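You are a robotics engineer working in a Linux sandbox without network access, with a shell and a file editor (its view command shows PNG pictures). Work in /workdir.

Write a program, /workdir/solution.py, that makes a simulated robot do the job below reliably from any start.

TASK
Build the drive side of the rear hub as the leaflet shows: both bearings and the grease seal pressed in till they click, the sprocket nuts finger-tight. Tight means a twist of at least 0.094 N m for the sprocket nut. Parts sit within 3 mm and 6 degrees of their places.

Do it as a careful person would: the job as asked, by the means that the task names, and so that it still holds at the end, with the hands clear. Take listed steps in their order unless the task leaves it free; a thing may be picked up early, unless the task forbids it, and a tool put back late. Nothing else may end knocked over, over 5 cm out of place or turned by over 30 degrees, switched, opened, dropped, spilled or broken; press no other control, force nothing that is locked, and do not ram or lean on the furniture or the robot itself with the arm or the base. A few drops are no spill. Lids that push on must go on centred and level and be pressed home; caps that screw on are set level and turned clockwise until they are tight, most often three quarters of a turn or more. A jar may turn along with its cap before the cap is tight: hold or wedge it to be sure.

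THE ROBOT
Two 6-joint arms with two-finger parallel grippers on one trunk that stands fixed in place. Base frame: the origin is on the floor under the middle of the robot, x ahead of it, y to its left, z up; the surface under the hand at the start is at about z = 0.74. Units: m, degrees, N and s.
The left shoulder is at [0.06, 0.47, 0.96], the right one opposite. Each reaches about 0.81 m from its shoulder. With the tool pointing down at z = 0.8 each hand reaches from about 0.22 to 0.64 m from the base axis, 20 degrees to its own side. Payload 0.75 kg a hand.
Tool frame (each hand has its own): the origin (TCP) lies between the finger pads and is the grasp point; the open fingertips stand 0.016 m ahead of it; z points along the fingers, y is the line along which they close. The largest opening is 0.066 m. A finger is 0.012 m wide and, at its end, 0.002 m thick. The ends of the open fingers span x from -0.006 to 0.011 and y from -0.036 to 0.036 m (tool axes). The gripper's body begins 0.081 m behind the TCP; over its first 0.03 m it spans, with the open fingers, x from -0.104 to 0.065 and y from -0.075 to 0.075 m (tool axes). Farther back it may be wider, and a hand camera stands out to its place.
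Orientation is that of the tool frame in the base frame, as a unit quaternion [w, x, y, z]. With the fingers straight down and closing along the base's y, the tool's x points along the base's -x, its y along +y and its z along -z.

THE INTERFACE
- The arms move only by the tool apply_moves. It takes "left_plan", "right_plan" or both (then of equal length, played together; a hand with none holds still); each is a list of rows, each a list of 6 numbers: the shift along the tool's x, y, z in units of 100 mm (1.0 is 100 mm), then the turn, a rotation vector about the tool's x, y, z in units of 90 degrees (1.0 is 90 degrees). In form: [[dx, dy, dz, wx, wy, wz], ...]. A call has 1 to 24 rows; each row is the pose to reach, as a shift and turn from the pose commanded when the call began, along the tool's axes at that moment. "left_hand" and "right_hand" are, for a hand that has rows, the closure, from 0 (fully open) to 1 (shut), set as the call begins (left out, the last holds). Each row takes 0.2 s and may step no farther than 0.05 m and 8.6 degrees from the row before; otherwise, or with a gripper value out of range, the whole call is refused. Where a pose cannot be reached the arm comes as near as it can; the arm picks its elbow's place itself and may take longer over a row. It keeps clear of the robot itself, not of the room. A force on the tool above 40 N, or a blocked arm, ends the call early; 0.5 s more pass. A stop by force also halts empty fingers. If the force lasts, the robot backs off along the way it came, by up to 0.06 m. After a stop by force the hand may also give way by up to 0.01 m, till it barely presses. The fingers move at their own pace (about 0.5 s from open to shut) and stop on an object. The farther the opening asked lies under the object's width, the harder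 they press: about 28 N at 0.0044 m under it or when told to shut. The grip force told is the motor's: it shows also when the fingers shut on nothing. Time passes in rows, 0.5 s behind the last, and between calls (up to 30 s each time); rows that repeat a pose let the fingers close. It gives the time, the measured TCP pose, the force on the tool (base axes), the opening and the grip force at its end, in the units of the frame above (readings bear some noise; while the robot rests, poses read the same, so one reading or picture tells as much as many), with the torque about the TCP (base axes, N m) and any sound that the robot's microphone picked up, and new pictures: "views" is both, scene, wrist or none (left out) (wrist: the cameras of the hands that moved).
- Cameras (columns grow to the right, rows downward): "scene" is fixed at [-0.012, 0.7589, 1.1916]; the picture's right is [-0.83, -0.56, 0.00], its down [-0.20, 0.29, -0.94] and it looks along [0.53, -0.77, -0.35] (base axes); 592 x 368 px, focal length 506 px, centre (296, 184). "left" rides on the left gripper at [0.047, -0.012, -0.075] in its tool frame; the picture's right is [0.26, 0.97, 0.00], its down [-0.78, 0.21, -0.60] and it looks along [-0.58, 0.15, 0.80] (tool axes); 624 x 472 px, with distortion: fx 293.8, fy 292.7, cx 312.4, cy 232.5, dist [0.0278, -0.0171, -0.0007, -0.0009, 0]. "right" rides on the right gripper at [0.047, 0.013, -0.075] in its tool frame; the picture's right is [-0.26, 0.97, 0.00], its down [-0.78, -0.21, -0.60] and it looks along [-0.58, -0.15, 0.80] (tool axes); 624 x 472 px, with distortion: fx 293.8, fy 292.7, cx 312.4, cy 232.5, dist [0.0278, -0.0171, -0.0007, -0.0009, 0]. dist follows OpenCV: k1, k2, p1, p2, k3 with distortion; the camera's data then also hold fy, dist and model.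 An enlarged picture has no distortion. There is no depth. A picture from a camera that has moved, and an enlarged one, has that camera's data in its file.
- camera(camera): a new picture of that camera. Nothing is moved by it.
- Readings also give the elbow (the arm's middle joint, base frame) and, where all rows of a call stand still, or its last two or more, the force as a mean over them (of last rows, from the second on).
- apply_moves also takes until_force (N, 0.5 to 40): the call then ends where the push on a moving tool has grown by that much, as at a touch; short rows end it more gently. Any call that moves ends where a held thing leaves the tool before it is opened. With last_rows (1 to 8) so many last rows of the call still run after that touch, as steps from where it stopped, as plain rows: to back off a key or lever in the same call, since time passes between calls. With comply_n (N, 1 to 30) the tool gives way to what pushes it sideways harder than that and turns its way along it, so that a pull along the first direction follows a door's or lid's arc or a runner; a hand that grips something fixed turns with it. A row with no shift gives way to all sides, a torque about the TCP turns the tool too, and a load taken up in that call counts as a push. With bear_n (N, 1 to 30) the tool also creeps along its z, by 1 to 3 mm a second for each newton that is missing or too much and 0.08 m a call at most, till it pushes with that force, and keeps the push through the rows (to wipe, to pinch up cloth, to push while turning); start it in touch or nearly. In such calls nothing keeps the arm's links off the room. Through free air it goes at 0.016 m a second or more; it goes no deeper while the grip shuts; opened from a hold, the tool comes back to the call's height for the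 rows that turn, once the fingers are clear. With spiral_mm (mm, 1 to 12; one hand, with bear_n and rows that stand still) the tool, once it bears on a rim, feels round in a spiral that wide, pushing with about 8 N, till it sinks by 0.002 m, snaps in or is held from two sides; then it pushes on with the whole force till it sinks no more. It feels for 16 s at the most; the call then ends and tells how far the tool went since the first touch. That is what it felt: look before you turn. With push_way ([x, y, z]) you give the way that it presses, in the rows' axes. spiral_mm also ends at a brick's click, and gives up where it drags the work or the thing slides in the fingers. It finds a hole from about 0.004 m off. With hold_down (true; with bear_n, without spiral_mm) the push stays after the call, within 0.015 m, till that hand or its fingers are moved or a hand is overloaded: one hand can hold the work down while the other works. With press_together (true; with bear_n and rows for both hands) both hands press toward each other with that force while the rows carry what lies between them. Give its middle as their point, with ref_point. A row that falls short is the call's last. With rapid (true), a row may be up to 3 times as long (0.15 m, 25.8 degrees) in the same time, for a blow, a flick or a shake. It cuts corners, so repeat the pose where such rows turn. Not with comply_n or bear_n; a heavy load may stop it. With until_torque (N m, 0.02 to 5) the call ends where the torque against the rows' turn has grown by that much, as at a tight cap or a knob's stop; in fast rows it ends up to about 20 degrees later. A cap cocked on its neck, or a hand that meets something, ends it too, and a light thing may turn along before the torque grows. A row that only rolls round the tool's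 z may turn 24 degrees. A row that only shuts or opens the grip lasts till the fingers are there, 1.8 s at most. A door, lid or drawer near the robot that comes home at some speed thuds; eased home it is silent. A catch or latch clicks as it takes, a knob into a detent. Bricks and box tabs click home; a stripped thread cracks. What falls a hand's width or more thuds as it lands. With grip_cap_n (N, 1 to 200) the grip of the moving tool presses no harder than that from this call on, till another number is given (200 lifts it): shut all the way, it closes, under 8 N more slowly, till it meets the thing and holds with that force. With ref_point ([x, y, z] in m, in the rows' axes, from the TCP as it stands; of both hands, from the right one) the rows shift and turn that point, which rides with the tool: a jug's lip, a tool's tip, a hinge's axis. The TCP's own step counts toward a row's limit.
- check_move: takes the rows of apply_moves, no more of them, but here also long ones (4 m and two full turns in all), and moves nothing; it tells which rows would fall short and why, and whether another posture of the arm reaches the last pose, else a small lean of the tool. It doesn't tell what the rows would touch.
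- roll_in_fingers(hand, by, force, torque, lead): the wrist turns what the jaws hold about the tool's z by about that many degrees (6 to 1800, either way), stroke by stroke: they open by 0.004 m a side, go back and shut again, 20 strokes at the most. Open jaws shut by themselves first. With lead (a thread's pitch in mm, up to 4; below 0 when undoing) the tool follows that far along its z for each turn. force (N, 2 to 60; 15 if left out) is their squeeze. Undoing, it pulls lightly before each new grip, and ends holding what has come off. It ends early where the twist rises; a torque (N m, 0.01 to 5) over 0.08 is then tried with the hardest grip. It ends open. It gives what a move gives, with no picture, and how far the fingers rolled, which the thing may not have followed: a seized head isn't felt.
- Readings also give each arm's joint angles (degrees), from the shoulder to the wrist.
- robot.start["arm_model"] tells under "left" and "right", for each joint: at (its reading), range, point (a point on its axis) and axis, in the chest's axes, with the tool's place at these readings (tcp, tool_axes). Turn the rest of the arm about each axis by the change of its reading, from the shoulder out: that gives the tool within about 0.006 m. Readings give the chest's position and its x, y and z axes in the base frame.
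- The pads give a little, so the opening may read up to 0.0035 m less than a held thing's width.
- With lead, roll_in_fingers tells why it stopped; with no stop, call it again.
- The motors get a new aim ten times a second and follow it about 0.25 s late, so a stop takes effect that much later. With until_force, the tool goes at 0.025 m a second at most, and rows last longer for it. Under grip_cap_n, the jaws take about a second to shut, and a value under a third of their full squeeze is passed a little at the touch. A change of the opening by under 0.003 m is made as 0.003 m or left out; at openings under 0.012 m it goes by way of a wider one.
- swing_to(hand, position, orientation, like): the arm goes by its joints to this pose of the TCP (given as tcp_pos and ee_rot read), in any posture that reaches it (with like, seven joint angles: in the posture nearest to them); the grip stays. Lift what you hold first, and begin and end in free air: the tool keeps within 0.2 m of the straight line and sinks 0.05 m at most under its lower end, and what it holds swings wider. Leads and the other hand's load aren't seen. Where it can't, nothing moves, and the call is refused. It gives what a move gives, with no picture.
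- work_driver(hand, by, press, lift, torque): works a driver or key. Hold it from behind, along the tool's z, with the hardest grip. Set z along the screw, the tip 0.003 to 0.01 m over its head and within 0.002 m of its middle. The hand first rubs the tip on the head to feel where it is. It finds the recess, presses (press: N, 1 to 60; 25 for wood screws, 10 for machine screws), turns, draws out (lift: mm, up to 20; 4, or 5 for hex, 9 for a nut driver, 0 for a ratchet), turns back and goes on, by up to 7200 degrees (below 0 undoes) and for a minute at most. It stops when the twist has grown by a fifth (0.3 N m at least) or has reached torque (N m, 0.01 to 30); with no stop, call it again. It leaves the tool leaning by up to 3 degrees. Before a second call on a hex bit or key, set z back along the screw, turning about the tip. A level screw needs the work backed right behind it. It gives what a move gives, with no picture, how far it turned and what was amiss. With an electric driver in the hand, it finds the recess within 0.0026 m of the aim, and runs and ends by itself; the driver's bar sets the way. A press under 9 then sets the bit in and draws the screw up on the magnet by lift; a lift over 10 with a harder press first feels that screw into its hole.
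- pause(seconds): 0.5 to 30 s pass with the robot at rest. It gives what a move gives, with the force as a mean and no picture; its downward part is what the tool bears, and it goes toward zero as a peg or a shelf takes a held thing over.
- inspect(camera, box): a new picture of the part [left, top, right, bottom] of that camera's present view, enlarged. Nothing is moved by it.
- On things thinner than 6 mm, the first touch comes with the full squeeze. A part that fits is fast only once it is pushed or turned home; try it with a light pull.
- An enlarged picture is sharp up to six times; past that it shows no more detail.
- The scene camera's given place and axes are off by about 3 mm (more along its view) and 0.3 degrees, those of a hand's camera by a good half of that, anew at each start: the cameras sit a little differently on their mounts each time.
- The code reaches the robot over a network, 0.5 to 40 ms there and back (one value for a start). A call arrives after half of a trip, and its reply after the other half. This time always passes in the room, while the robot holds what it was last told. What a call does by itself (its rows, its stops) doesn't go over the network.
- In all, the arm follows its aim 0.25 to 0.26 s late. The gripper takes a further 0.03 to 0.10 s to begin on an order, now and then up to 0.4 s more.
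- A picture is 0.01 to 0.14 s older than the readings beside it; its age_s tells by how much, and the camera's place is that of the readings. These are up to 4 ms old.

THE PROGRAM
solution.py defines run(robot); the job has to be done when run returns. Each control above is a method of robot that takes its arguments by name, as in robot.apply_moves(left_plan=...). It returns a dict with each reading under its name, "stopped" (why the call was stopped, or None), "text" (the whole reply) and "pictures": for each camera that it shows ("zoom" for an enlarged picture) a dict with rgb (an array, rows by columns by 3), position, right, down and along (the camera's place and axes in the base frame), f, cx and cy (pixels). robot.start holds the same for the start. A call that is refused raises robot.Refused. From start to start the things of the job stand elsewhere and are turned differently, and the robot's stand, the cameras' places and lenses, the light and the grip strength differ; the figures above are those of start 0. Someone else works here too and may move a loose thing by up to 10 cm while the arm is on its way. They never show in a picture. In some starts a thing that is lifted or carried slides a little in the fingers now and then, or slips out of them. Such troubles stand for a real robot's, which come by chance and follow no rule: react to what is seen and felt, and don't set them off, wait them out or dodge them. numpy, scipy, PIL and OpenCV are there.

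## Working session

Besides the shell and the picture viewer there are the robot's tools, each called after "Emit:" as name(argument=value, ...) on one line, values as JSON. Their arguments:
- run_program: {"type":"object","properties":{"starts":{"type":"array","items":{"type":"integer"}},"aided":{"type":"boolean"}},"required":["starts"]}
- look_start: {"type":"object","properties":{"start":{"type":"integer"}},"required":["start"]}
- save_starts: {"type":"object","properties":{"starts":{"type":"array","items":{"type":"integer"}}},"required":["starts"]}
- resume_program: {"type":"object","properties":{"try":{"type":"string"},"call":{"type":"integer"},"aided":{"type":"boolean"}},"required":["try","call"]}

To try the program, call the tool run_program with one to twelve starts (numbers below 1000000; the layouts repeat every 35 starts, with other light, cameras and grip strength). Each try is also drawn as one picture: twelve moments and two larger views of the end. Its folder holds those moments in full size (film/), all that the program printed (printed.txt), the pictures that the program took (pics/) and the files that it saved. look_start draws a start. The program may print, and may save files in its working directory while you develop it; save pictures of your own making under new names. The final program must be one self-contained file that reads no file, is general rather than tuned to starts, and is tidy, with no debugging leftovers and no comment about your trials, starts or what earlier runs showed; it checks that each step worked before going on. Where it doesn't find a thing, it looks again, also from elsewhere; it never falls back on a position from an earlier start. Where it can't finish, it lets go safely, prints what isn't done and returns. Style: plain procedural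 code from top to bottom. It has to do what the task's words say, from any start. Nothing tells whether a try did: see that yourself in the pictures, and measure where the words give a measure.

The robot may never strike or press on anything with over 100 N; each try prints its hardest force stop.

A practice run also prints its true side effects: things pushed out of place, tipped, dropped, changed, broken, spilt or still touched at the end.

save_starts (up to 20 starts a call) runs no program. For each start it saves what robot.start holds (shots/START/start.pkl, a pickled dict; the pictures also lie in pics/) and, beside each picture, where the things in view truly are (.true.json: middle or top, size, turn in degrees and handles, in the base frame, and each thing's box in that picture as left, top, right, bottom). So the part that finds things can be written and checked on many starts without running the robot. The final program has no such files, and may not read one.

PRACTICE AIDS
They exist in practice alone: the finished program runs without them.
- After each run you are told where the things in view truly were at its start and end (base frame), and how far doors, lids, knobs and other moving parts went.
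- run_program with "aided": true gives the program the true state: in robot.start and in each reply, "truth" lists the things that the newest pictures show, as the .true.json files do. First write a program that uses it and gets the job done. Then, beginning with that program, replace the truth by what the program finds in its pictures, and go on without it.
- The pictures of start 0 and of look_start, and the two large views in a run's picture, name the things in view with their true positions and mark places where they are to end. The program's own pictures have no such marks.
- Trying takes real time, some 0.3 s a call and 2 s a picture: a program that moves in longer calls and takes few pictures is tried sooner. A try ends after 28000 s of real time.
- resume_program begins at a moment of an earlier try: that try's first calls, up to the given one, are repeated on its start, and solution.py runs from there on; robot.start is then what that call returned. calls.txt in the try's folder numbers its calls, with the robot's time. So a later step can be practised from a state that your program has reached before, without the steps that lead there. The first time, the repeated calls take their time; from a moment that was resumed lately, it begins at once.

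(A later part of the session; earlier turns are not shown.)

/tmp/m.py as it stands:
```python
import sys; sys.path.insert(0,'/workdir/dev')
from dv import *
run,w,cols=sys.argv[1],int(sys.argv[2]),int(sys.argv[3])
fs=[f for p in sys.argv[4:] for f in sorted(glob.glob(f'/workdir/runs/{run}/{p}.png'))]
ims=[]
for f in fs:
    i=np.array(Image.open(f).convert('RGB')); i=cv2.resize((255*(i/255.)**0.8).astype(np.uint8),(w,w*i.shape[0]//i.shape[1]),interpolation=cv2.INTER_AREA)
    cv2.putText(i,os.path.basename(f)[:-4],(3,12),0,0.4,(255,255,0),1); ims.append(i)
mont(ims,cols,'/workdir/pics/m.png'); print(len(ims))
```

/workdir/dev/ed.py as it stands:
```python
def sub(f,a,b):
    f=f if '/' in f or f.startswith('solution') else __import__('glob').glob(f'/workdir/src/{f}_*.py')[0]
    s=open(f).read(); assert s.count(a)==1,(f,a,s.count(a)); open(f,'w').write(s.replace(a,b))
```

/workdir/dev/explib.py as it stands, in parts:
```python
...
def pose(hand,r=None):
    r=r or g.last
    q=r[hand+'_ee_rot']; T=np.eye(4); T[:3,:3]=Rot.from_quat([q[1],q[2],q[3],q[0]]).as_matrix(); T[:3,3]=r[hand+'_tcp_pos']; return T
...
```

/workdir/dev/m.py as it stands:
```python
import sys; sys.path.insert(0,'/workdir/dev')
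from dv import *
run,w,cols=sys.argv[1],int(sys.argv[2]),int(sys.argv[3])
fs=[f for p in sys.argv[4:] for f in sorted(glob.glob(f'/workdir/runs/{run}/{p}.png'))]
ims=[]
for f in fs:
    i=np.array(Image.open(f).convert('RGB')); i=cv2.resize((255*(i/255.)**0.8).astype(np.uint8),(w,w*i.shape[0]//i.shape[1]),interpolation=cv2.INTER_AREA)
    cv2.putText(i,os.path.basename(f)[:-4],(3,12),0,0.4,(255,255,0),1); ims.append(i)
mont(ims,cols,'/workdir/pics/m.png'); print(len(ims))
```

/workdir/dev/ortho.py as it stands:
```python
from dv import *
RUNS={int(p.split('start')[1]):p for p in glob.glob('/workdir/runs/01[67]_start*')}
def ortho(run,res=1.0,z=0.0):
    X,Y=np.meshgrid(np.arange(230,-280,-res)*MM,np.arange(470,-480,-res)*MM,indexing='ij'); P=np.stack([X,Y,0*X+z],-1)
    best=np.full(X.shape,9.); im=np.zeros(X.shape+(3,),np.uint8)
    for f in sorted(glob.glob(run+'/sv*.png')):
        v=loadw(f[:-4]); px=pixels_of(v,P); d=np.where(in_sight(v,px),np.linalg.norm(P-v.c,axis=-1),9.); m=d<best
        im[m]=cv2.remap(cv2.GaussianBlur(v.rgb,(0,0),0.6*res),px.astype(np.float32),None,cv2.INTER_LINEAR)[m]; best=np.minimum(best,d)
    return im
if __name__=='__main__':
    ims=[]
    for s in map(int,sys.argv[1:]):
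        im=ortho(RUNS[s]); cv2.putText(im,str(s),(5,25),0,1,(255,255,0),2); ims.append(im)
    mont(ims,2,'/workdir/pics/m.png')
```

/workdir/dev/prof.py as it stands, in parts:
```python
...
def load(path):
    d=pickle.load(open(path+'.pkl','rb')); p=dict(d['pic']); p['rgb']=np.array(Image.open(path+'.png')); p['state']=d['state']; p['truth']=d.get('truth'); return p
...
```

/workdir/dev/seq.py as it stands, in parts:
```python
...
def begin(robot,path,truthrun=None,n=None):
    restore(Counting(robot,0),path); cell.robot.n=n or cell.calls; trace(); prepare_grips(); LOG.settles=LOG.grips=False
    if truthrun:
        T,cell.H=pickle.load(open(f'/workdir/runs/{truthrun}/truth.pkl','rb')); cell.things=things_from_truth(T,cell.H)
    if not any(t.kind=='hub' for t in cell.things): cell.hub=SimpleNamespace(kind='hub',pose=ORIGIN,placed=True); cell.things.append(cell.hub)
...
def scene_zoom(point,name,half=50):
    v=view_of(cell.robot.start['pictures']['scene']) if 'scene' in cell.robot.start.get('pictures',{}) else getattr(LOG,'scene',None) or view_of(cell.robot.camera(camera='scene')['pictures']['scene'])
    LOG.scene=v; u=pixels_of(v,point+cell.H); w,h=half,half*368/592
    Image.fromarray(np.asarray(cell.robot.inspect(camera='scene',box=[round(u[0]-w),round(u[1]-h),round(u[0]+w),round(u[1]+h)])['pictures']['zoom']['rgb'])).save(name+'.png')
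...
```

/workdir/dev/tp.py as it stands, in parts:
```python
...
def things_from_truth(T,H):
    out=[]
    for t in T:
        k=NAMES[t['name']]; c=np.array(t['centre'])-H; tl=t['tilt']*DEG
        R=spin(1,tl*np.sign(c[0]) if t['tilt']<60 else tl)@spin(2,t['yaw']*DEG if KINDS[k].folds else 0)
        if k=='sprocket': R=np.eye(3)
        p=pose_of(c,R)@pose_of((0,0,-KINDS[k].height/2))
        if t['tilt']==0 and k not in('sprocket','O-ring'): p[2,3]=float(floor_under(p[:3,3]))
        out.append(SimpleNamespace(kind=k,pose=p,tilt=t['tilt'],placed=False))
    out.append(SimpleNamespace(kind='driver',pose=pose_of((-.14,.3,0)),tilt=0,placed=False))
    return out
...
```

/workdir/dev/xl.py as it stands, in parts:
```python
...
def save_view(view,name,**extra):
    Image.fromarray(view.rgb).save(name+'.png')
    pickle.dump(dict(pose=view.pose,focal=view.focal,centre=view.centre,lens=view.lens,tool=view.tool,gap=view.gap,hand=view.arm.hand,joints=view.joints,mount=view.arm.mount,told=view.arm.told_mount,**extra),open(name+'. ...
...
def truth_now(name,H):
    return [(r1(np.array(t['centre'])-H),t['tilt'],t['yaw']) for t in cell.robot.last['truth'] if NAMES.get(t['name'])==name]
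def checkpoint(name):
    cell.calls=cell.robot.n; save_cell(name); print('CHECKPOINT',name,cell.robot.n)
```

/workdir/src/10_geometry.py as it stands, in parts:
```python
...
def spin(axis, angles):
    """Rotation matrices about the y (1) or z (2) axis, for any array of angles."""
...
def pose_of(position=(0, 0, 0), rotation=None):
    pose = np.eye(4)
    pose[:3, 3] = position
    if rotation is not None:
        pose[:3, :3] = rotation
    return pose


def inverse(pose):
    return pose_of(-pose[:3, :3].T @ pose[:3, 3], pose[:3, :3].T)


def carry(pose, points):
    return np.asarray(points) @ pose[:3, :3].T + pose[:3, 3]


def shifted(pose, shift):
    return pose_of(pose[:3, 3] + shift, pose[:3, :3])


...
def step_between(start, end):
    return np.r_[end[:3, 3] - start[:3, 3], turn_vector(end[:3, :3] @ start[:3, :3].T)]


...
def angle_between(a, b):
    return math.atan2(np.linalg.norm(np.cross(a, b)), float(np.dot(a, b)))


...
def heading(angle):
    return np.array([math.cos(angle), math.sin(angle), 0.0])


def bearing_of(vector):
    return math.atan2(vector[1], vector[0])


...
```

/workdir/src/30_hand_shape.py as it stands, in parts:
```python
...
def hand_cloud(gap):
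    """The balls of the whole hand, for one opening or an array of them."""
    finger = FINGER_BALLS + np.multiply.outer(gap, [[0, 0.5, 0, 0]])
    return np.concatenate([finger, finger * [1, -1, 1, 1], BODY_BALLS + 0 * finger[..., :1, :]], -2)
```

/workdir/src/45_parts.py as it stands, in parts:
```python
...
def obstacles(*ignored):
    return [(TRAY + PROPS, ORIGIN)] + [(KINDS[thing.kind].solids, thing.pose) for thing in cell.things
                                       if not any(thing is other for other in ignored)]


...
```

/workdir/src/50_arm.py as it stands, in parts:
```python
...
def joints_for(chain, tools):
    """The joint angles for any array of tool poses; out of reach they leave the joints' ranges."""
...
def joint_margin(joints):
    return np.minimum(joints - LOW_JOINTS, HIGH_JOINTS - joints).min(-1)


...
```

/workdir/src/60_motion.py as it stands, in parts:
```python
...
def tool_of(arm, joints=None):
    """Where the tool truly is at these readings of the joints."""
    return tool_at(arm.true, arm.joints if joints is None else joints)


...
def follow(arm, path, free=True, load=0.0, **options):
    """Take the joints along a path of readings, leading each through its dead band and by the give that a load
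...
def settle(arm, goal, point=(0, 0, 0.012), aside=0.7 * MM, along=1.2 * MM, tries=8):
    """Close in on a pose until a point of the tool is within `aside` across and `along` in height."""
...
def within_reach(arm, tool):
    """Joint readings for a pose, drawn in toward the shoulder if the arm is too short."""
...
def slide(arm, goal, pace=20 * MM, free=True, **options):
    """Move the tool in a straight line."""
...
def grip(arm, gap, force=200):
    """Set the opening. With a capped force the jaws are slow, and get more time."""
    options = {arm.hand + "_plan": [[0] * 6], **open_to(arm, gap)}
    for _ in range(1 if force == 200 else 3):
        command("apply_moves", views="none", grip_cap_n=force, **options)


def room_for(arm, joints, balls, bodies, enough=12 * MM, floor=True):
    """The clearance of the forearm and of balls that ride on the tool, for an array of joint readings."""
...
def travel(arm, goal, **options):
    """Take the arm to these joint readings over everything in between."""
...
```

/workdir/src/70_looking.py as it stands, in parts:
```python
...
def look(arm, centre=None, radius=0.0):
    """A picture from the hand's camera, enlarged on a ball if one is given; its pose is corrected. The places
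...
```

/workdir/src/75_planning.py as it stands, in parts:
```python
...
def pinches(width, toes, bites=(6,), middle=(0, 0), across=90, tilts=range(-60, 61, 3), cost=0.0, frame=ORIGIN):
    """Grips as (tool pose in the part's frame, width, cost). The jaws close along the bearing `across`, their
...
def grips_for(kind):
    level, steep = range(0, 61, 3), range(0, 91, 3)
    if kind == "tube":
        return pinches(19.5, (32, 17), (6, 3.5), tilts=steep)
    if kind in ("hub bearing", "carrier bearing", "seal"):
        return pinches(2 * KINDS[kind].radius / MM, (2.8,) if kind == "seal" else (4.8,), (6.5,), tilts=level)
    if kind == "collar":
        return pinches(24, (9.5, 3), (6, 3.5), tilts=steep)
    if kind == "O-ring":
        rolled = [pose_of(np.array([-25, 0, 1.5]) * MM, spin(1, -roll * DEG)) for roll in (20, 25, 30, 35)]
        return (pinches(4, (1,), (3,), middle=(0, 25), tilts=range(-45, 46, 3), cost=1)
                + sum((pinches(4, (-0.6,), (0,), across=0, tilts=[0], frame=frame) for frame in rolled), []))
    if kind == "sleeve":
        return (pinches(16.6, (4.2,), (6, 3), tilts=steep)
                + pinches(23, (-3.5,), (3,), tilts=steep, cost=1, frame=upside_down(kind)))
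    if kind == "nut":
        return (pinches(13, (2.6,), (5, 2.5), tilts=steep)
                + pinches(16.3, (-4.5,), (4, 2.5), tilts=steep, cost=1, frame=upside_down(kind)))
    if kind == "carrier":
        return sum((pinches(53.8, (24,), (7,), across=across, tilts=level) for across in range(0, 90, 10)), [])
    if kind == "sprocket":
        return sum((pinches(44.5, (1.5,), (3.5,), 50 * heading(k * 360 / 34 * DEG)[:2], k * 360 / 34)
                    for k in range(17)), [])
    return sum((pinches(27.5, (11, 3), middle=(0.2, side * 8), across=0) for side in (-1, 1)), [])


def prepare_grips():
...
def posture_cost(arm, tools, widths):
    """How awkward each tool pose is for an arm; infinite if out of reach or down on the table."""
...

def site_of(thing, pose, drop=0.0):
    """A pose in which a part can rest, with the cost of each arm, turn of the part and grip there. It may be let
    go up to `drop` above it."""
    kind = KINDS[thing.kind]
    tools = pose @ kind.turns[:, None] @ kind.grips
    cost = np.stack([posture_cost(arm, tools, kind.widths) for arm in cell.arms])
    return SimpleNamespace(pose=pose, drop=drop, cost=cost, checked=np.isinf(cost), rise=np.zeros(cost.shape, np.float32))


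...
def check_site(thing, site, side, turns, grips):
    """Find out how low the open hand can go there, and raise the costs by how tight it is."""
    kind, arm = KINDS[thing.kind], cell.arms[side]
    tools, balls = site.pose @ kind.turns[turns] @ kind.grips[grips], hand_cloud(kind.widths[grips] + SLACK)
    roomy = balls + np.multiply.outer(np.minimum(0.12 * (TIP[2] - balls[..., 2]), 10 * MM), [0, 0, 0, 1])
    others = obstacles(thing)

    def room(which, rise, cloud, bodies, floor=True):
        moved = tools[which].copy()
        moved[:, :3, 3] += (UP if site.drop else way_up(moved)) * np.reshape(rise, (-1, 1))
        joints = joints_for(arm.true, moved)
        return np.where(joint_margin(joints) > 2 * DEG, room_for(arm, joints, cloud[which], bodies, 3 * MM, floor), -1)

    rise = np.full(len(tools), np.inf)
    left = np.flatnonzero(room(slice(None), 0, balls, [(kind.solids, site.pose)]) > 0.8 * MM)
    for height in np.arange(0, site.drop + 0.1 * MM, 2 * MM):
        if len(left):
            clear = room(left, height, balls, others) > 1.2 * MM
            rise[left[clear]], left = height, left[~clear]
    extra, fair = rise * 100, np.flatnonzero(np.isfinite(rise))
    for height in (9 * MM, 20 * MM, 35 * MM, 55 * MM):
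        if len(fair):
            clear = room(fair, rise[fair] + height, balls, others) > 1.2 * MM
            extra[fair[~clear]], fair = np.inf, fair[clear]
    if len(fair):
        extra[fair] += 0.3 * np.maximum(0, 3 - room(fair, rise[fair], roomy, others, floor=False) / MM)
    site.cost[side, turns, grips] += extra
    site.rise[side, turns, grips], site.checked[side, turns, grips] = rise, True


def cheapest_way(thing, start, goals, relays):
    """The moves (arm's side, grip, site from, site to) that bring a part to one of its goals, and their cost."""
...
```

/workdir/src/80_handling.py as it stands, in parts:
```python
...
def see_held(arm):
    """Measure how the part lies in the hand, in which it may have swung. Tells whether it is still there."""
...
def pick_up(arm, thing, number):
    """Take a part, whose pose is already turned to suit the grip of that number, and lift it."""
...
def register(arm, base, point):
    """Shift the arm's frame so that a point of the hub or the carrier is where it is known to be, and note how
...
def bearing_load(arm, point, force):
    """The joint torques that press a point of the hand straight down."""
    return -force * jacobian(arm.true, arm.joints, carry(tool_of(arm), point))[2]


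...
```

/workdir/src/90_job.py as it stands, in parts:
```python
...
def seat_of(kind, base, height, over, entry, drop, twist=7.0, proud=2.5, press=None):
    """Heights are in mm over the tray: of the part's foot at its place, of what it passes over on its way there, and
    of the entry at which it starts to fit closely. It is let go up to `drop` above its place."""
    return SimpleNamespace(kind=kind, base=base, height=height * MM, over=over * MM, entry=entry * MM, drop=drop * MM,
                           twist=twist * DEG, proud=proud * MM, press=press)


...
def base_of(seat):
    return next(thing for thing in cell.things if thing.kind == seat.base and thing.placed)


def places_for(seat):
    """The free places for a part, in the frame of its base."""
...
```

View /workdir/pics/m.png

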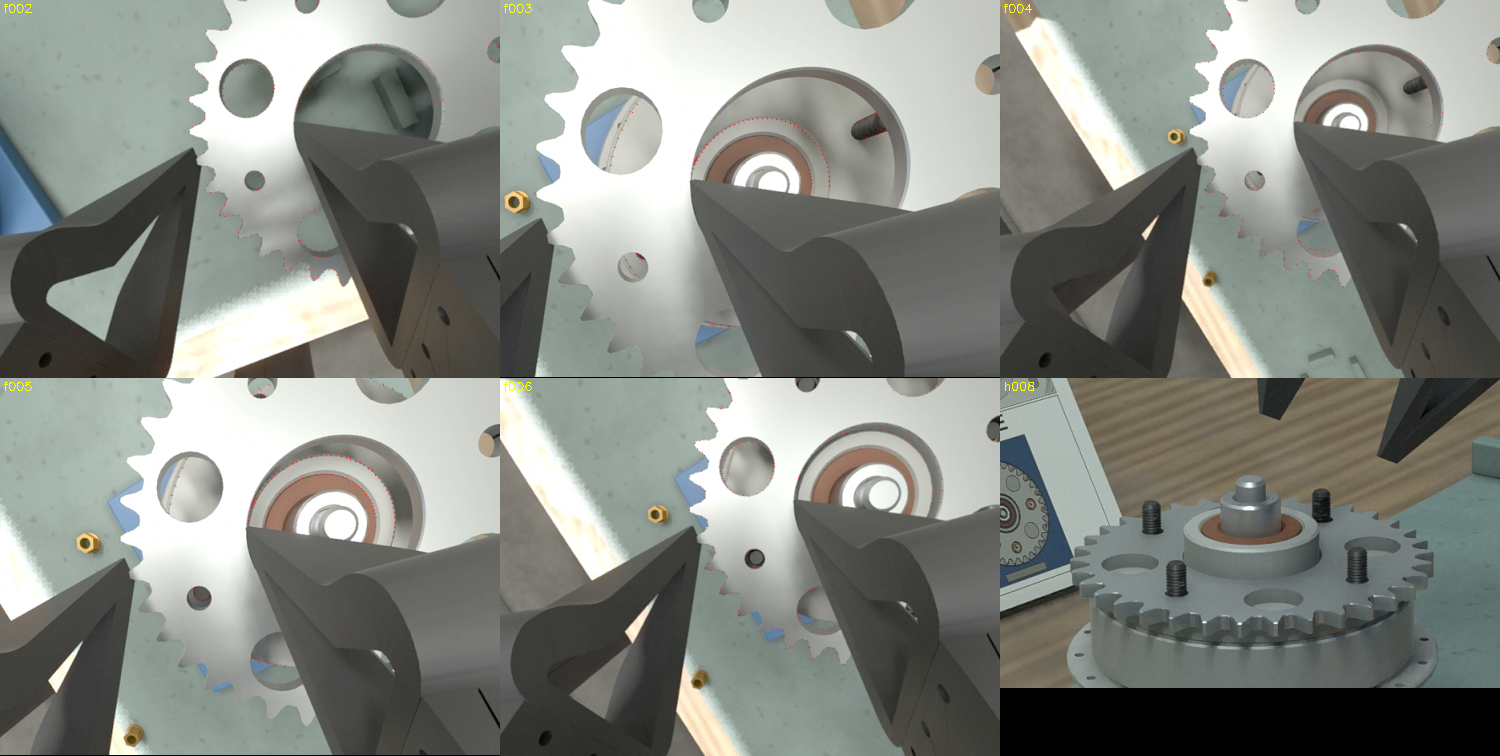

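```bash
cd /workdir; python3 - <<'E'
import sys; sys.path.insert(0,'dev')
from ed import sub
sub('75','''def site_of(thing, pose, drop=0.0):
    """A pose in which a part can rest, with the cost of each arm, turn of the part and grip there. It may be let
    go up to `drop` above it."""
    kind = KINDS[thing.kind]
    tools = pose @ kind.turns[:, None] @ kind.grips
    cost = np.stack([posture_cost(arm, tools, kind.widths) for arm in cell.arms])
    return SimpleNamespace(pose=pose, drop=drop, cost=cost, checked=np.isinf(cost), rise=np.zeros(cost.shape, np.float32))
''','''def site_of(thing, pose, drop=0.0, onward=()):
    """A pose in which a part can rest, with the cost of each arm, turn of the part and grip there. It may be let
    go up to `drop` above it, and the same grip must also serve in the `onward` poses."""
    kind = KINDS[thing.kind]
    tools = np.array([pose, *onward])[:, None, None] @ kind.turns[:, None] @ kind.grips
    cost = np.stack([posture_cost(arm, tools, kind.widths).max(0) for arm in cell.arms])
    return SimpleNamespace(pose=pose, drop=drop, onward=onward, cost=cost, checked=np.isinf(cost),
                           rise=np.zeros(cost.shape, np.float32))
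''')
sub('75','''    def room(which, rise, cloud, bodies, floor=True):
        moved = tools[which].copy()
''','''    def room(which, rise, cloud, bodies, floor=True, pose=site.pose):
        moved = pose @ held[which]
''')
sub('75','''    tools, balls = site.pose @ kind.turns[turns] @ kind.grips[grips], hand''','''    held, balls = kind.turns[turns] @ kind.grips[grips], hand''')
sub('75','rise = np.full(len(tools), np.inf)','rise = np.full(len(held), np.inf)')
sub('75','''    for height in (9 * MM, 20 * MM, 35 * MM, 55 * MM):
        if len(fair):
            clear = room(fair, rise[fair] + height, balls, others) > 1.2 * MM
''','''    for height, pose in [(height * MM, site.pose) for height in (9, 20, 35, 55)] + [(0, pose) for pose in site.onward]:
        if len(fair):
            clear = room(fair, rise[fair] + height, balls, others, pose=pose) > 1.2 * MM
''')
sub('75','(pinches(13, (2.6,), (5, 2.5), tilts=steep)','(pinches(13, (2.6,), (2.5, 5), tilts=steep)')
E
cat > dev/nutx.py <<'E'
from seq import *
NUT=seat_of("nut","carrier",96.4,112,108.8,0)
def nut_goals(thing,only=None):
    base=base_of(NUT); out=[]
    for k,place in enumerate(places_for(NUT)):
        if only is not None and k!=only: continue
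        for yaw in range(0,60,10):
            p=base.pose@place@pose_of(rotation=spin(2,yaw*DEG))
            s=site_of(thing,shifted(p,UP*.0124),0,[p@pose_of(UP*h*MM,spin(2,-a*DEG)) for h,a in ((0,0),(0,30),(0,60),(12.4,60))]); s.place=place; s.k=k; out.append(s)
    return out
if __name__=='__main__':
    vars(cell).update(pickle.load(open('/workdir/runs/052_start0/s12.cell','rb'))); prepare_grips()
    th=[t for t in cell.things if t.kind=='nut'][0]; K=KINDS['nut']; sh=[a.true.shoulder.copy() for a in cell.arms]
    for hub in [(.53,0),(.48,-.05),(.58,0),(.58,.15),(.48,.2),(.58,-.05),(.58,.2)]:
      for a,s0 in zip(cell.arms,sh): a.true.shoulder=s0-[hub[0]-.53,hub[1],0]
      o=[]
      for k in range(4):
        t0=time.time(); G=nut_goals(th,k); st=site_of(th,th.pose); st.cost[:]=0; st.checked[:]=True
        mv,c=cheapest_way(th,st,G,[])
        if mv:
            side,g,a,b=mv[0]; B=b.pose@K.turns[b.cost[side,:,g].argmin()]@K.grips[g]
            o.append(f'{HANDS[side][0]} c{c-5:.1f} t{angle_between(B[:3,2],-UP)/DEG:.0f} az{bearing_of(B[:3,2])/DEG:.0f} cam{B[2,0]:+.1f} {time.time()-t0:.0f}s')
        else: o.append('NONE')
      print(hub,' | '.join(o))
E
cd dev && python3 nutx.py
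```

```text
(0.53, 0) NONE | l c0.8 t39 az-0 cam+0.6 0s | r c0.6 t36 az90 cam+0.6 0s | r c0.8 t36 az60 cam+0.6 0s
(0.48, -0.05) r c1.1 t30 az60 cam+0.5 0s | l c0.7 t36 az-30 cam+0.6 0s | r c0.3 t15 az130 cam+0.3 0s | r c0.2 t18 az120 cam+0.3 0s
(0.58, 0) NONE | l c1.3 t45 az-0 cam+0.7 0s | r c1.1 t42 az90 cam+0.7 0s | r c1.1 t39 az80 cam+0.6 0s
(0.58, 0.15) l c2.0 t36 az-0 cam-0.6 0s | l c0.4 t30 az-10 cam+0.5 0s | l c0.5 t33 az10 cam+0.5 0s | l c1.8 t33 az-0 cam-0.5 0s
(0.48, 0.2) l c0.2 t15 az-50 cam+0.3 0s | l c0.2 t12 az-139 cam+0.2 0s | l c0.2 t12 az-139 cam+0.2 0s | l c0.2 t12 az-60 cam+0.2 0s
(0.58, -0.05) NONE | l c3.3 t51 az-20 cam+0.8 0s | r c0.8 t36 az60 cam+0.6 0s | r c0.6 t33 az80 cam+0.5 0s
(0.58, 0.2) l c1.6 t33 az10 cam-0.5 0s | l c0.5 t33 az20 cam+0.5 0s | l c0.2 t15 az-50 cam+0.3 0s | l c1.0 t33 az-10 cam+0.5 0s
```

```bash
cd /workdir/dev; cat > nutmap.py <<'E'
from nutx import *
vars(cell).update(pickle.load(open('/workdir/runs/052_start0/s12.cell','rb'))); prepare_grips()
th=[t for t in cell.things if t.kind=='nut'][0]; sh=[a.true.shoulder.copy() for a in cell.arms]
for hub in [(.53,0),(.58,0)]:
  for a,s0 in zip(cell.arms,sh): a.true.shoulder=s0-[hub[0]-.53,hub[1],0]
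  arm=cell.arms[1]; az=np.arange(-20,111,5); print(hub,'az -20..110')
  for tilt in range(36,76,3):
    row=''
    for roll in (0,1):
      g=pinches(13,(float(sys.argv[1]),),(float(sys.argv[2]),),tilts=[tilt])[roll][0]
      T=np.array([pose_of((.05,0,.0964),spin(2,a*DEG))@g for a in az]); 
      J=joints_for(arm.true,T); m=joint_margin(J)
      rm=room_for(arm,J,hand_cloud(13*MM+float(sys.argv[3])*MM),obstacles(th),3*MM)
      row+=''.join('.' if m[i]<2*DEG else 'x' if rm[i]<0 else str(int(min(rm[i]/MM,3))) for i in range(len(az)))+f' cam{T[0][2,0]:+.1f} '
    print(tilt,row)
E
python3 nutmap.py 2.6 2.5 8
```

```text
(0.53, 0) az -20..110
36 ......11111xxx111111....... cam-0.6 ......10x0x...000111....... cam+0.6 
39 .....111110xxx0001111...... cam-0.6 .....1xxxxx...x000111...... cam+0.6 
42 .....11xx0xxxx0000111...... cam-0.7 .....1xxxxx...xxx0111...... cam+0.7 
45 ....11xxxxxxxxxxx01111..... cam-0.7 ....1xxxxxxx..xxx01111..... cam+0.7 
48 ....10xxxxxxxxxxx01111..... cam-0.7 ....1xxxxxxx..xxxx0111..... cam+0.7 
51 ....xxxxxxx....xx00111..... cam-0.8 ....0xxxxxx....xxxx111..... cam+0.8 
54 ....xxxxxx......xxx111..... cam-0.8 ...xxxxxxx......xxx111..... cam+0.8 
57 ...xxxxxxx......xxx111..... cam-0.8 ...xxxxxxx......xxx1111.... cam+0.8 
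60 ...xxxxxxx......xxx1111.... cam-0.9 ...xxxxxxx......xxx0111.... cam+0.9 
63 ...xxxxxxx......xxxx111.... cam-0.9 ...xxxxxxx......xxxx111.... cam+0.9 
66 ...xxxxxxxx....xxxxx01..... cam-0.9 ...xxxxxxxx....xxxxx11..... cam+0.9 
69 ...xxxxxxxxx..xxxxxx01..... cam-0.9 ....xxxxxxxx..xxxxxx11..... cam+0.9 
72 ....xxxxxxxx..xxxxxx01..... cam-1.0 ....xxxxxxxx..xxxxxxxx..... cam+1.0 
75 ....xxxxxxxx...xxxxxxx..... cam-1.0 ....xxxxxxxx..xxxxxxxx..... cam+1.0 
(0.58, 0) az -20..110
36 ........................... cam-0.6 ........................... cam+0.6 
39 ........................... cam-0.6 ........................... cam+0.6 
42 ..........xxxx0............ cam-0.7 .........x....xx........... cam+0.7 
45 ........xxxxxxxxx.......... cam-0.7 ........xxx...xxx.......... cam+0.7 
48 .......xxxxxxxxxx.......... cam-0.7 .......xxxx..xxxxx......... cam+0.7 
51 .......xxxxxxxxxx0......... cam-0.8 .......xxxx..xxxxx......... cam+0.8 
54 ......xxxxx...xxxxx........ cam-0.8 ......xxxxx...xxxxx........ cam+0.8 
57 ......xxxx.....xxxx........ cam-0.8 ......xxxx.....xxxx........ cam+0.8 
60 ......xxxx.....xxxx........ cam-0.9 ......xxxx.....xxxx........ cam+0.9 
63 ......xxx......xxxx........ cam-0.9 ......xxx......xxxx........ cam+0.9 
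66 ......xxxx.....xxxx........ cam-0.9 ......xxxx.....xxxx........ cam+0.9 
69 ......xxxx.....xxxx........ cam-0.9 ......xxxx.....xxxx........ cam+0.9 
72 ......xxxxx...xxxxx........ cam-1.0 ......xxxxx...xxxxx........ cam+1.0 
75 ......xxxxxx..xxxxx........ cam-1.0 ......xxxxxx.xxxxxx........ cam+1.0 
```

```bash
cd /workdir/dev; cat > nutmap.py <<'E'
from nutx import *
vars(cell).update(pickle.load(open('/workdir/runs/052_start0/s12.cell','rb'))); prepare_grips()
th=[t for t in cell.things if t.kind=='nut'][0]; sh=[a.true.shoulder.copy() for a in cell.arms]
for hub in [(.53,0),(.58,0)]:
  for a,s0 in zip(cell.arms,sh): a.true.shoulder=s0-[hub[0]-.53,hub[1],0]
  arm=cell.arms[1]; az=np.arange(-20,111,5); print(hub,'az -20..110')
  for tilt in range(30,55,3):
    row=''
    for toe,bite,roll in ((4,8,0),(5.5,8,0),(4,12,0),(5.5,8,1)):
      g=pinches(13,(toe,),(bite,),tilts=[tilt])[roll][0]
      T=np.array([pose_of((.05,0,.0964),spin(2,a*DEG))@g for a in az]); 
      J=joints_for(arm.true,T); m=joint_margin(J)
      rm=room_for(arm,J,hand_cloud(13*MM+float(sys.argv[1])*MM),obstacles(th),3*MM)
      row+=''.join('.' if m[i]<2*DEG else 'abcdefghijk'[int(min(-rm[i]/MM,10))] if rm[i]<0 else str(int(min(rm[i]/MM,3))) for i in range(len(az)))+' '
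    print(tilt,row)
E
python3 nutmap.py 6
```

```text
(0.53, 0) az -20..110
30 ...........3333............ ...........3333............ ............33............. .........3.....33.......... 
33 ........3333223333......... ........3333333333......... ........3333333333......... .......3333....3333........ 
36 .......333310133333........ .......333322233333........ .......333331133333........ ......33331....33333....... 
39 ......33332aaa233333....... ......33333000333333....... ......333331a0233333....... .....32112a...2333333...... 
42 .....321121ccb1223333...... .....332231bba2333333...... .....3211220bb1333333...... .....30aa0b...1333333...... 
45 ....330bb00deb0222333...... ....3310010ddb1333333...... .....3aaa11bcb0233333...... ....32bddabg..a2223333..... 
48 ....33addaaeeba1122333..... ....33accaaeea02233333..... ....32bdd00ddba1222333..... ....30bgeacg..b1223333..... 
51 ....aaaedab....1111233..... ....11aedab....1223333..... ....aabec0a....0111233..... ....1acgecd....1112333..... 
54 ....ffeeec......001233..... ....eddeeb......222333..... ....ggfdcb......001233..... ....0cdgdd......001233..... 
(0.58, 0) az -20..110
30 ........................... ........................... ........................... ........................... 
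33 ........................... ........................... ........................... ........................... 
36 ........................... ........................... ........................... ........................... 
39 ........................... ........................... ........................... ........................... 
42 ...........cc.............. ...........bb.............. ........................... ..............1............ 
45 .........00deb02........... .........10ddb13........... ..........1bcb0............ ........dab...a2........... 
48 ........daaeeba11.......... ........caaeea022.......... ........d00ddba12.......... .......geac..cb12.......... 
51 .......edabeedb111......... .......edabeebb122......... ........c0addca01.......... .......gecd..db111......... 
54 .......eecbf.dc000......... .......eebbf.db122......... .......dcbcddcc000......... ......dgddd...b000......... 
```

```bash
cd /workdir; cat >> dev/nutx.py <<'E'
def nt(): return [t for t in truth_now('nut',cell.H) if t[0][2]>50]
def show(arm,tag,p):
    LOG.n+=1; save_view(dv.look(arm,p,.016),f'g{LOG.n:03d}'); scene_zoom(p,f'h{LOG.n:03d}',25); print(tag,LOG.n,nt(),'gap',r1(arm.gap),'tz',np.round(arm.wrench[[2,5]],2))
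E
cat > solution.py <<'E'
import sys; sys.path.insert(0,'/workdir/dev')
from nutx import *
def run(robot):
    begin(robot,'052_start0/s12'); K=KINDS['nut']
    thing=[t for t in cell.things if t.kind=='nut'][1]; base=base_of(NUT)
    G=nut_goals(thing,2)
    mv,c=cheapest_way(thing,site_of(thing,thing.pose),G,[])
    side,number,here,there=mv[0]; arm=cell.arms[side]
    before,after=here.cost[side,:,number].argmin(),there.cost[side,:,number].argmin()
    goal=there.pose@K.turns[after]; thing.pose=thing.pose@K.turns[before]
    print(arm.hand,c,angle_between((goal@K.grips[number])[:3,2],-UP)/DEG)
    assert dv.pick_up(arm,thing,number)
    place=inverse(base.pose)@goal
    def tool_for(rise,tw=0): return base.pose@place@pose_of(UP*rise*MM,spin(2,tw*DEG))@inverse(arm.grasp)
    def off(): return np.round(step_between(base.pose@place,tool_of(arm)@arm.grasp)/U6,1)
    travel(arm,within_reach(arm,tool_for(20)))
    for h in (8,2.3):
        dv.register(arm,base,(base.pose@place)[:3,3]); dv.see_held(arm)
        dv.settle(arm,tool_for(h),arm.grasp[:3,3],.5*MM,1.3*MM)
    print(off()); p=(base.pose@place)[:3,3]
    show(arm,'hover',p)
    cell.nut=(side,place); checkpoint('hover')
    for z in (-2,-4,-6):
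        slide(arm,tool_for(z),pace=1.5*MM,free=False); dv.see_held(arm); print(off()); show(arm,f'down{z}',p)
    z=off()[2]
    for a in (30,60):
        follow(arm,[within_reach(arm,tool_for(z-1,-b)) for b in np.linspace(a-30,a,6)[1:]],free=False,load=bearing_load(arm,arm.grasp[:3,3],1.5))
        dv.see_held(arm); print(off()); show(arm,f'turn{a}',p)
    dv.grip(arm,.021); show(arm,'open',p); checkpoint('on')
E
```

```text
(no output)
```

Emit:
resume_program(try="052_start0", call=550, aided=true)

```text
start 0: the program crashed; ended at 757 s after 3 calls; force stops 0; side effects: none; picture: runs/053_start0/film.png
truly, at the start (base frame, m): distance tube middle [0.63, 0.356, 0.772], turned -63.0 degrees; sealing ring middle [0.6, 0.3, 0.765], turned -90.0 degrees; cush rubber middle [0.46, 0.147, 0.759], turned 121.0 degrees; cush rubber middle [0.473, 0.337, 0.759], turned -98.0 degrees; cush rubber middle [0.503, 0.24, 0.759], turned 101.0 degrees; cush rubber middle [0.393, 0.245, 0.759], turned 92.0 degrees; flanged sleeve middle [0.356, 0.146, 0.756], turned -144.0 degrees; sprocket carrier middle [0.575, -0.185, 0.769], turned -90.0 degrees; axle collar middle [0.346, 0.085, 0.759], turned 138.0 degrees; rear sprocket middle [0.423, -0.27, 0.762], turned -90.0 degrees; hub bearing middle [0.643, 0.251, 0.755], turned 49.0 degrees; carrier bearing middle [0.657, -0.305, 0.753], turned -119.0 degrees; grease seal middle [0.517, -0.301, 0.753], turned 2.0 degrees; sprocket nut middle [0.404, 0.067, 0.754], turned -90.0 degrees; sprocket nut middle [0.351, -0.093, 0.754], turned -132.0 degrees; sprocket nut middle [0.561, 0.16, 0.754], turned -86.0 degrees
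truly, at the end (base frame, m): sprocket carrier middle [0.53, 0.0, 0.837], turned 0.0 degrees; axle collar middle [0.53, 0.0, 0.859], turned 167.0 degrees; rear sprocket middle [0.53, 0.0, 0.842], turned 0.0 degrees; grease seal middle [0.53, 0.0, 0.853], turned -50.0 degrees; sprocket nut middle [0.404, 0.067, 0.754], turned -90.0 degrees; sprocket nut middle [0.351, -0.093, 0.754], turned -132.0 degrees; sprocket nut middle [0.561, 0.16, 0.754], turned -86.0 degrees; sprocket nut middle [0.577, 0.124, 0.754], turned 99.0 degrees; hub job board middle [0.495, 0.0, 0.754], turned -90.0 degrees; rear hub middle [0.53, 0.0, 0.813], turned -90.0 degrees; bearing driver middle [0.39, 0.3, 0.78], turned -90.0 degrees
right 6.13911481649135 32.87675795512734
Traceback (most recent call last):
  File "solution.py", line 12, in run
    assert dv.pick_up(arm,thing,number)
           ~~~~~~~~~~^^^^^^^^^^^^^^^^^^
AssertionError
```

```bash
cd /workdir; python3 dev/m.py 053_start0 300 5 'g*' 'h*'
```

```text
Traceback (most recent call last):
  File "/workdir/dev/m.py", line 9, in <module>
    mont(ims,cols,'/workdir/pics/m.png'); print(len(ims))
    ~~~~^^^^^^^^^^^^^^^^^^^^^^^^^^^^^^^^
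  File "/workdir/tools_view.py", line 4, in mont
    h=max(i.shape[0] for i in ims); w=max(i.shape[1] for i in ims)
ValueError: max() iterable argument is empty
```

View /workdir/pics/m.png

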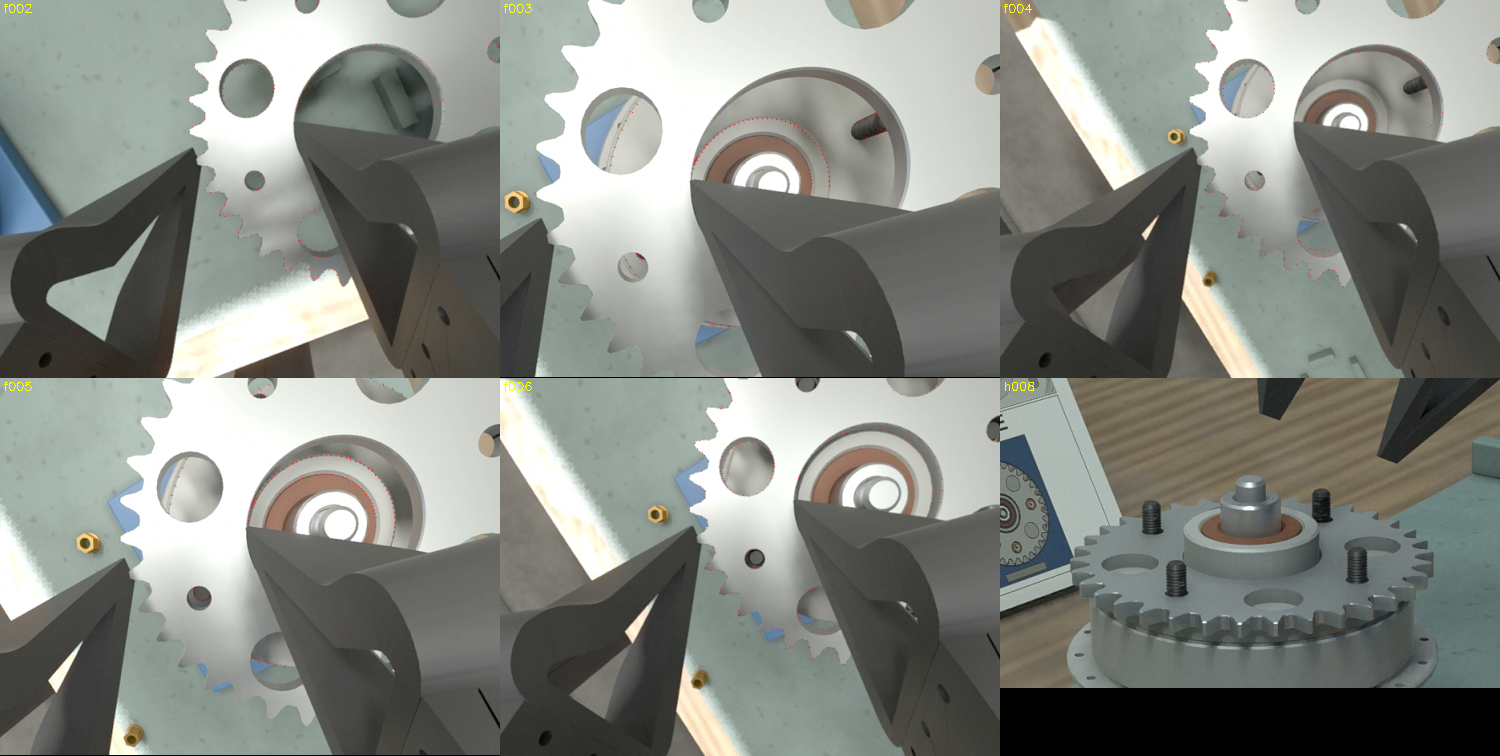

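```bash
cd /workdir; cat runs/053_start0/fits.txt; python3 dev/m.py 053_start0 600 2 'f0*' 'v0*'
```

```text
  f001 see_resting nut share 0.56 n223 d [-1.5, 1.3, 1.8] [0.1, 0.1, -1.4]
2
```

View /workdir/pics/m.png

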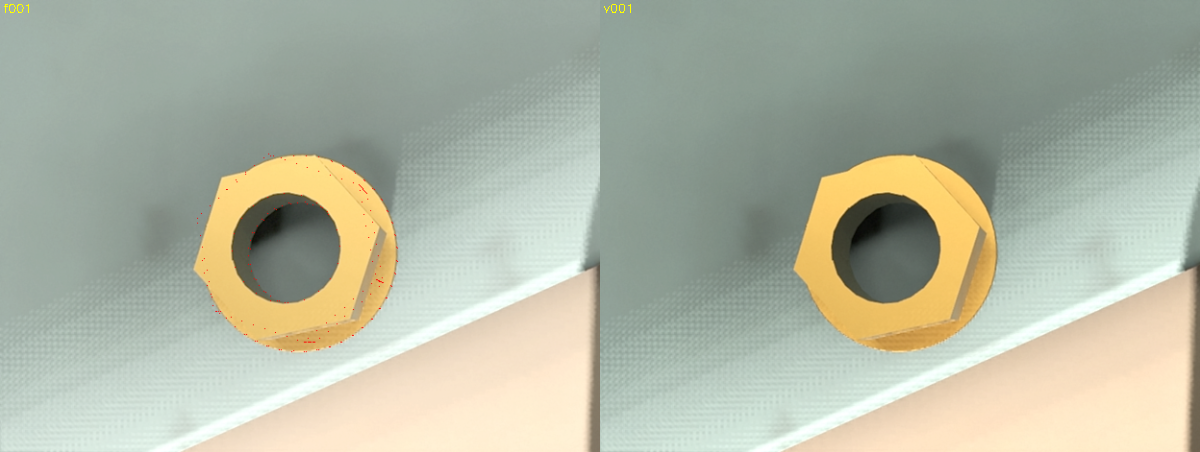

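```bash
cd /workdir; python3 - <<'E'
import sys; sys.path.insert(0,'dev')
from ed import sub
sub('solution.py',"    thing=[t","    for t in cell.things:\n        if t.kind=='nut': t.pose=t.pose@pose_of(rotation=spin(2,90*DEG))\n    thing=[t")
sub('dev/tp.py',"if k=='sprocket': R=np.eye(3)","if k=='sprocket': R=np.eye(3)\n        if k=='nut': R=R@spin(2,90*DEG)")
E
```

```text
(no output)
```

Emit:
resume_program(try="052_start0", call=550, aided=true)

```text
start 0: the program ran to its end; ended at 805 s after 54 calls; force stops 0; side effects: none; picture: runs/054_start0/film.png
truly, at the start (base frame, m): distance tube middle [0.63, 0.356, 0.772], turned -63.0 degrees; sealing ring middle [0.6, 0.3, 0.765], turned -90.0 degrees; cush rubber middle [0.46, 0.147, 0.759], turned 121.0 degrees; cush rubber middle [0.473, 0.337, 0.759], turned -98.0 degrees; cush rubber middle [0.503, 0.24, 0.759], turned 101.0 degrees; cush rubber middle [0.393, 0.245, 0.759], turned 92.0 degrees; flanged sleeve middle [0.356, 0.146, 0.756], turned -144.0 degrees; sprocket carrier middle [0.575, -0.185, 0.769], turned -90.0 degrees; axle collar middle [0.346, 0.085, 0.759], turned 138.0 degrees; rear sprocket middle [0.423, -0.27, 0.762], turned -90.0 degrees; hub bearing middle [0.643, 0.251, 0.755], turned 49.0 degrees; carrier bearing middle [0.657, -0.305, 0.753], turned -119.0 degrees; grease seal middle [0.517, -0.301, 0.753], turned 2.0 degrees; sprocket nut middle [0.404, 0.067, 0.754], turned -90.0 degrees; sprocket nut middle [0.351, -0.093, 0.754], turned -132.0 degrees; sprocket nut middle [0.561, 0.16, 0.754], turned -86.0 degrees
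truly, at the end (base frame, m): sprocket carrier middle [0.531, 0.001, 0.837], turned -3.0 degrees; axle collar middle [0.53, 0.001, 0.859], turned 164.0 degrees; rear sprocket middle [0.531, 0.001, 0.842], turned -3.0 degrees; grease seal middle [0.531, 0.001, 0.853], turned -53.0 degrees; sprocket nut middle [0.404, 0.067, 0.754], turned -90.0 degrees; sprocket nut middle [0.481, 0.003, 0.857], turned 32.0 degrees; sprocket nut middle [0.561, 0.16, 0.754], turned -86.0 degrees; sprocket nut middle [0.577, 0.124, 0.754], turned 99.0 degrees; rear hub middle [0.53, 0.0, 0.813], turned -90.0 degrees; hub job board middle [0.495, 0.0, 0.754], turned -90.0 degrees; bearing driver middle [0.39, 0.3, 0.78], turned -90.0 degrees; leaflet middle [0.853, 0.016, 0.873], turned -99.0 degrees
right 6.13911481649135 32.87675795512734
[ 0.3  0.1  2.1 -0.3 -0.  -0.2]
hover 7 [([-50.0, 0.0, 115.0], 0, 0.0)] gap 12.1 tz [ 1.7  -0.07]
CHECKPOINT hover 579
[-0.2  0.5 -3.1  0.3  0.6 -0.2]
down-2 9 [([-50.0, 0.0, 110.0], 0, 0.0)] gap 12.1 tz [3.5  0.14]
[-0.1 -0.3 -4.4  0.3  0.7  0.2]
down-4 11 [([-50.0, -1.0, 108.0], 0, 0.0)] gap 12.1 tz [-2.4  0.1]
[-0.  -0.  -4.6  0.3  1.1  0.3]
down-6 13 [([-50.0, 0.0, 108.0], 0, 0.0)] gap 12.1 tz [-1.3   0.12]
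[ -0.3  -0.2  -4.4   0.5   0.4 -29.5]
turn30 15 [([-50.0, 0.0, 108.0], 0, -30.0)] gap 12.1 tz [-0.8   0.01]
  !! 596 apply_moves stopped in row 14 (right hand): the held thing left the tool; the commanded pose is now the measured one
[  1.8   1.2   5.    1.1  -0.8 -59.8]
turn60 23 [([-49.0, 3.0, 108.0], 0, 32.0)] gap 0.0 tz [0.3  0.06]
open 24 [([-49.0, 3.0, 108.0], 0, 32.0)] gap 21.1 tz [0.2  0.05]
CHECKPOINT on 604
```

```bash
cd /workdir; python3 dev/m.py 054_start0 300 5 'g*' 'h*'
```

```text
14
```

View /workdir/pics/m.png

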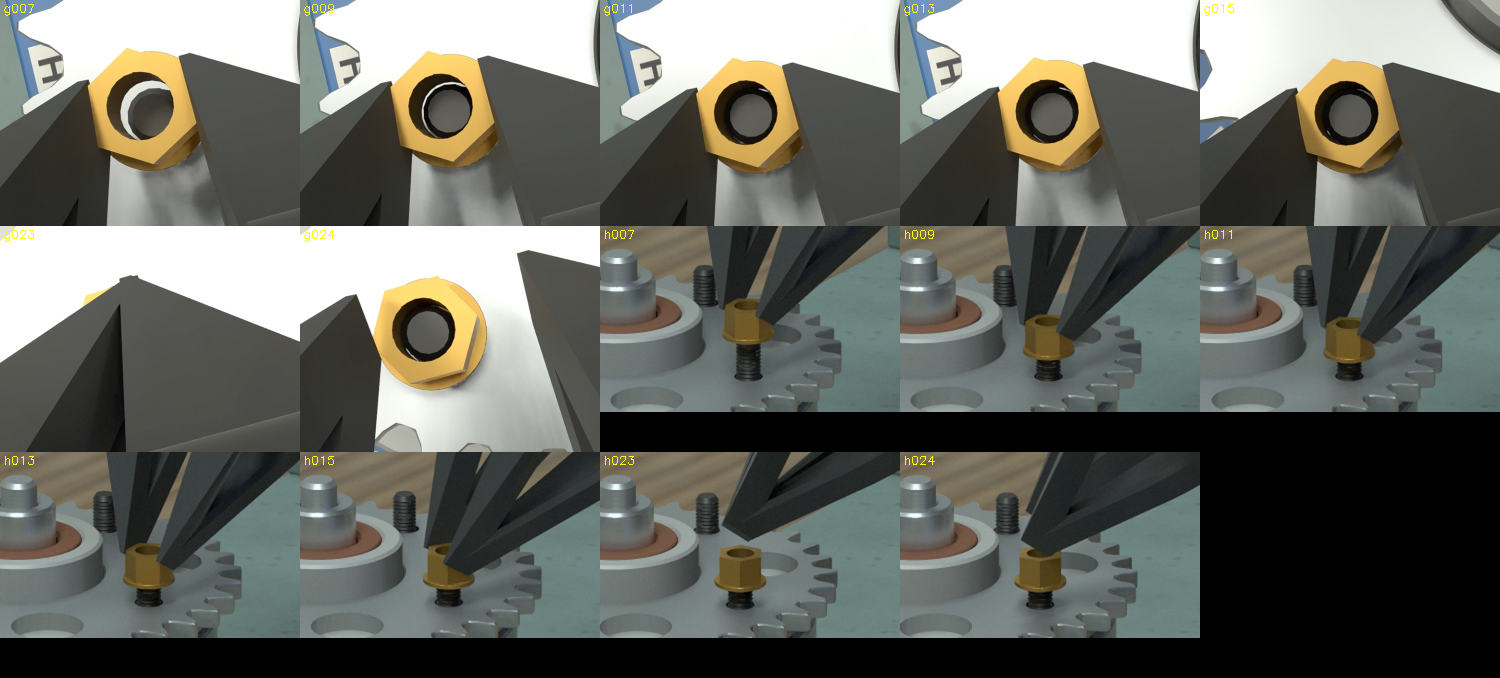

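```bash
cd /workdir; cat > src/85_nuts.py <<'E'


# ---------------------------------------------------------------- turning nuts
# The studs lie too far off for an upright tool, so the hand leans, and swings about the stud stroke by stroke.

STEP = 5 * DEG
NUT_OPENING = 21 * MM


def plan_strokes(nut, foot):
    """The best arm and grip for turning a nut that ends with its foot at a point, and the bearings of the grip,
    one STEP apart, through which it swings clockwise."""
    grips, _, costs = map(np.array, zip(*pinches(13, (3.5, 5.5), (4, 8), tilts=range(0, 55, 3))))
    bearings = np.arange(0, -2 * math.pi, -STEP)
    tools = np.array([pose_of(foot, spin(2, bearing)) for bearing in bearings]) @ grips[:, None]
    choices = []
    for arm in cell.arms:
        cost, joints = posture_cost(arm, tools, 13 * MM) + costs[:, None], joints_for(arm.true, tools)
        fair = np.isfinite(cost)
        room = room_for(arm, joints[fair], hand_cloud(NUT_OPENING), obstacles(nut), 2.5 * MM) if fair.any() else 0
        cost[fair] += np.where(room > 0.5 * MM, 2.5 - room / MM, np.inf)
        onward = np.where(np.abs(np.roll(joints, -1, 1) - joints).max(-1) < 4 * STEP, np.roll(cost, -1, 1), np.inf)
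        for count in range(1, 13):
            cost = np.maximum(cost, np.roll(onward, 1 - count, 1))
            number, first = np.unravel_index(cost.argmin(), cost.shape)
            choices.append((cost[number, first] + 24 / count - (count == 12), arm, grips[number],
                            bearings[first] - STEP * np.arange(count + 1)))
    cost, *plan = min(choices, key=lambda choice: choice[0])
    return plan if np.isfinite(cost) else None
E
cat > dev/nutp.py <<'E'
from nutx import *
vars(cell).update(pickle.load(open('/workdir/runs/052_start0/s12.cell','rb'))); prepare_grips()
th=[t for t in cell.things if t.kind=='nut'][0]; sh=[a.true.shoulder.copy() for a in cell.arms]
for hub in [(.53,0),(.48,-.05),(.53,-.05),(.53,.1),(.58,0),(.58,.05),(.58,.1),(.58,.15),(.48,.2)]:
  for a,s0 in zip(cell.arms,sh): a.true.shoulder=s0-[hub[0]-.53,hub[1],0]
  o=[]
  for k in range(4):
    t0=time.time(); p=plan_strokes(th,50*MM*heading(k*90*DEG)+UP*.0964)
    if p: a,g,b=p; o.append(f'{a.hand[0]} t{angle_between(g[:3,2],-UP)/DEG:.0f} {b[0]/DEG%360:.0f}-{(b[0]-b[-1])/DEG:.0f} cam{g[2,0]:+.1f} toe{carry(g,TOES)[:,2].min()/MM:.1f} {time.time()-t0:.0f}s')
    else: o.append('NONE')
  print(hub,' | '.join(o))
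E
cd dev; python3 nutp.py
```

```text
(0.53, 0) r t39 70-60 cam-0.6 toe5.5 0s | l t30 350-60 cam-0.5 toe3.5 1s | r t24 80-60 cam-0.4 toe3.5 1s | r t24 70-60 cam-0.4 toe3.5 0s
(0.48, -0.05) r t24 70-60 cam-0.4 toe3.5 0s | r t24 80-60 cam-0.4 toe3.5 1s | r t15 130-60 cam+0.3 toe3.5 1s | r t18 120-60 cam+0.3 toe3.5 1s
(0.53, -0.05) r t33 70-60 cam-0.5 toe3.5 0s | r t33 75-60 cam-0.5 toe3.5 0s | r t15 75-60 cam-0.3 toe3.5 1s | r t15 70-60 cam-0.3 toe3.5 1s
(0.53, 0.1) l t30 355-60 cam-0.5 toe3.5 0s | l t33 315-60 cam+0.5 toe3.5 1s | l t24 305-60 cam+0.4 toe3.5 1s | l t30 350-60 cam-0.5 toe3.5 0s
(0.58, 0) r t54 65-10 cam+0.8 toe5.5 0s | l t42 350-60 cam-0.7 toe3.5 0s | r t36 75-60 cam-0.6 toe3.5 0s | r t39 70-60 cam-0.6 toe3.5 0s
(0.58, 0.05) l t39 340-30 cam-0.6 toe5.5 0s | l t33 355-60 cam-0.5 toe3.5 0s | l t30 350-60 cam-0.5 toe3.5 0s | r t45 70-60 cam-0.7 toe3.5 0s
(0.58, 0.1) l t39 0-60 cam-0.6 toe5.5 0s | l t24 0-60 cam-0.4 toe3.5 0s | l t21 350-60 cam-0.4 toe3.5 0s | l t33 350-60 cam-0.5 toe3.5 0s
(0.58, 0.15) l t33 0-60 cam-0.5 toe3.5 0s | l t36 325-60 cam+0.6 toe3.5 0s | l t33 315-60 cam+0.5 toe3.5 1s | l t30 355-60 cam-0.5 toe3.5 0s
(0.48, 0.2) l t15 310-60 cam+0.3 toe3.5 1s | l t12 310-60 cam+0.2 toe3.5 1s | l t12 300-60 cam+0.2 toe3.5 1s | l t12 300-60 cam+0.2 toe3.5 1s
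```

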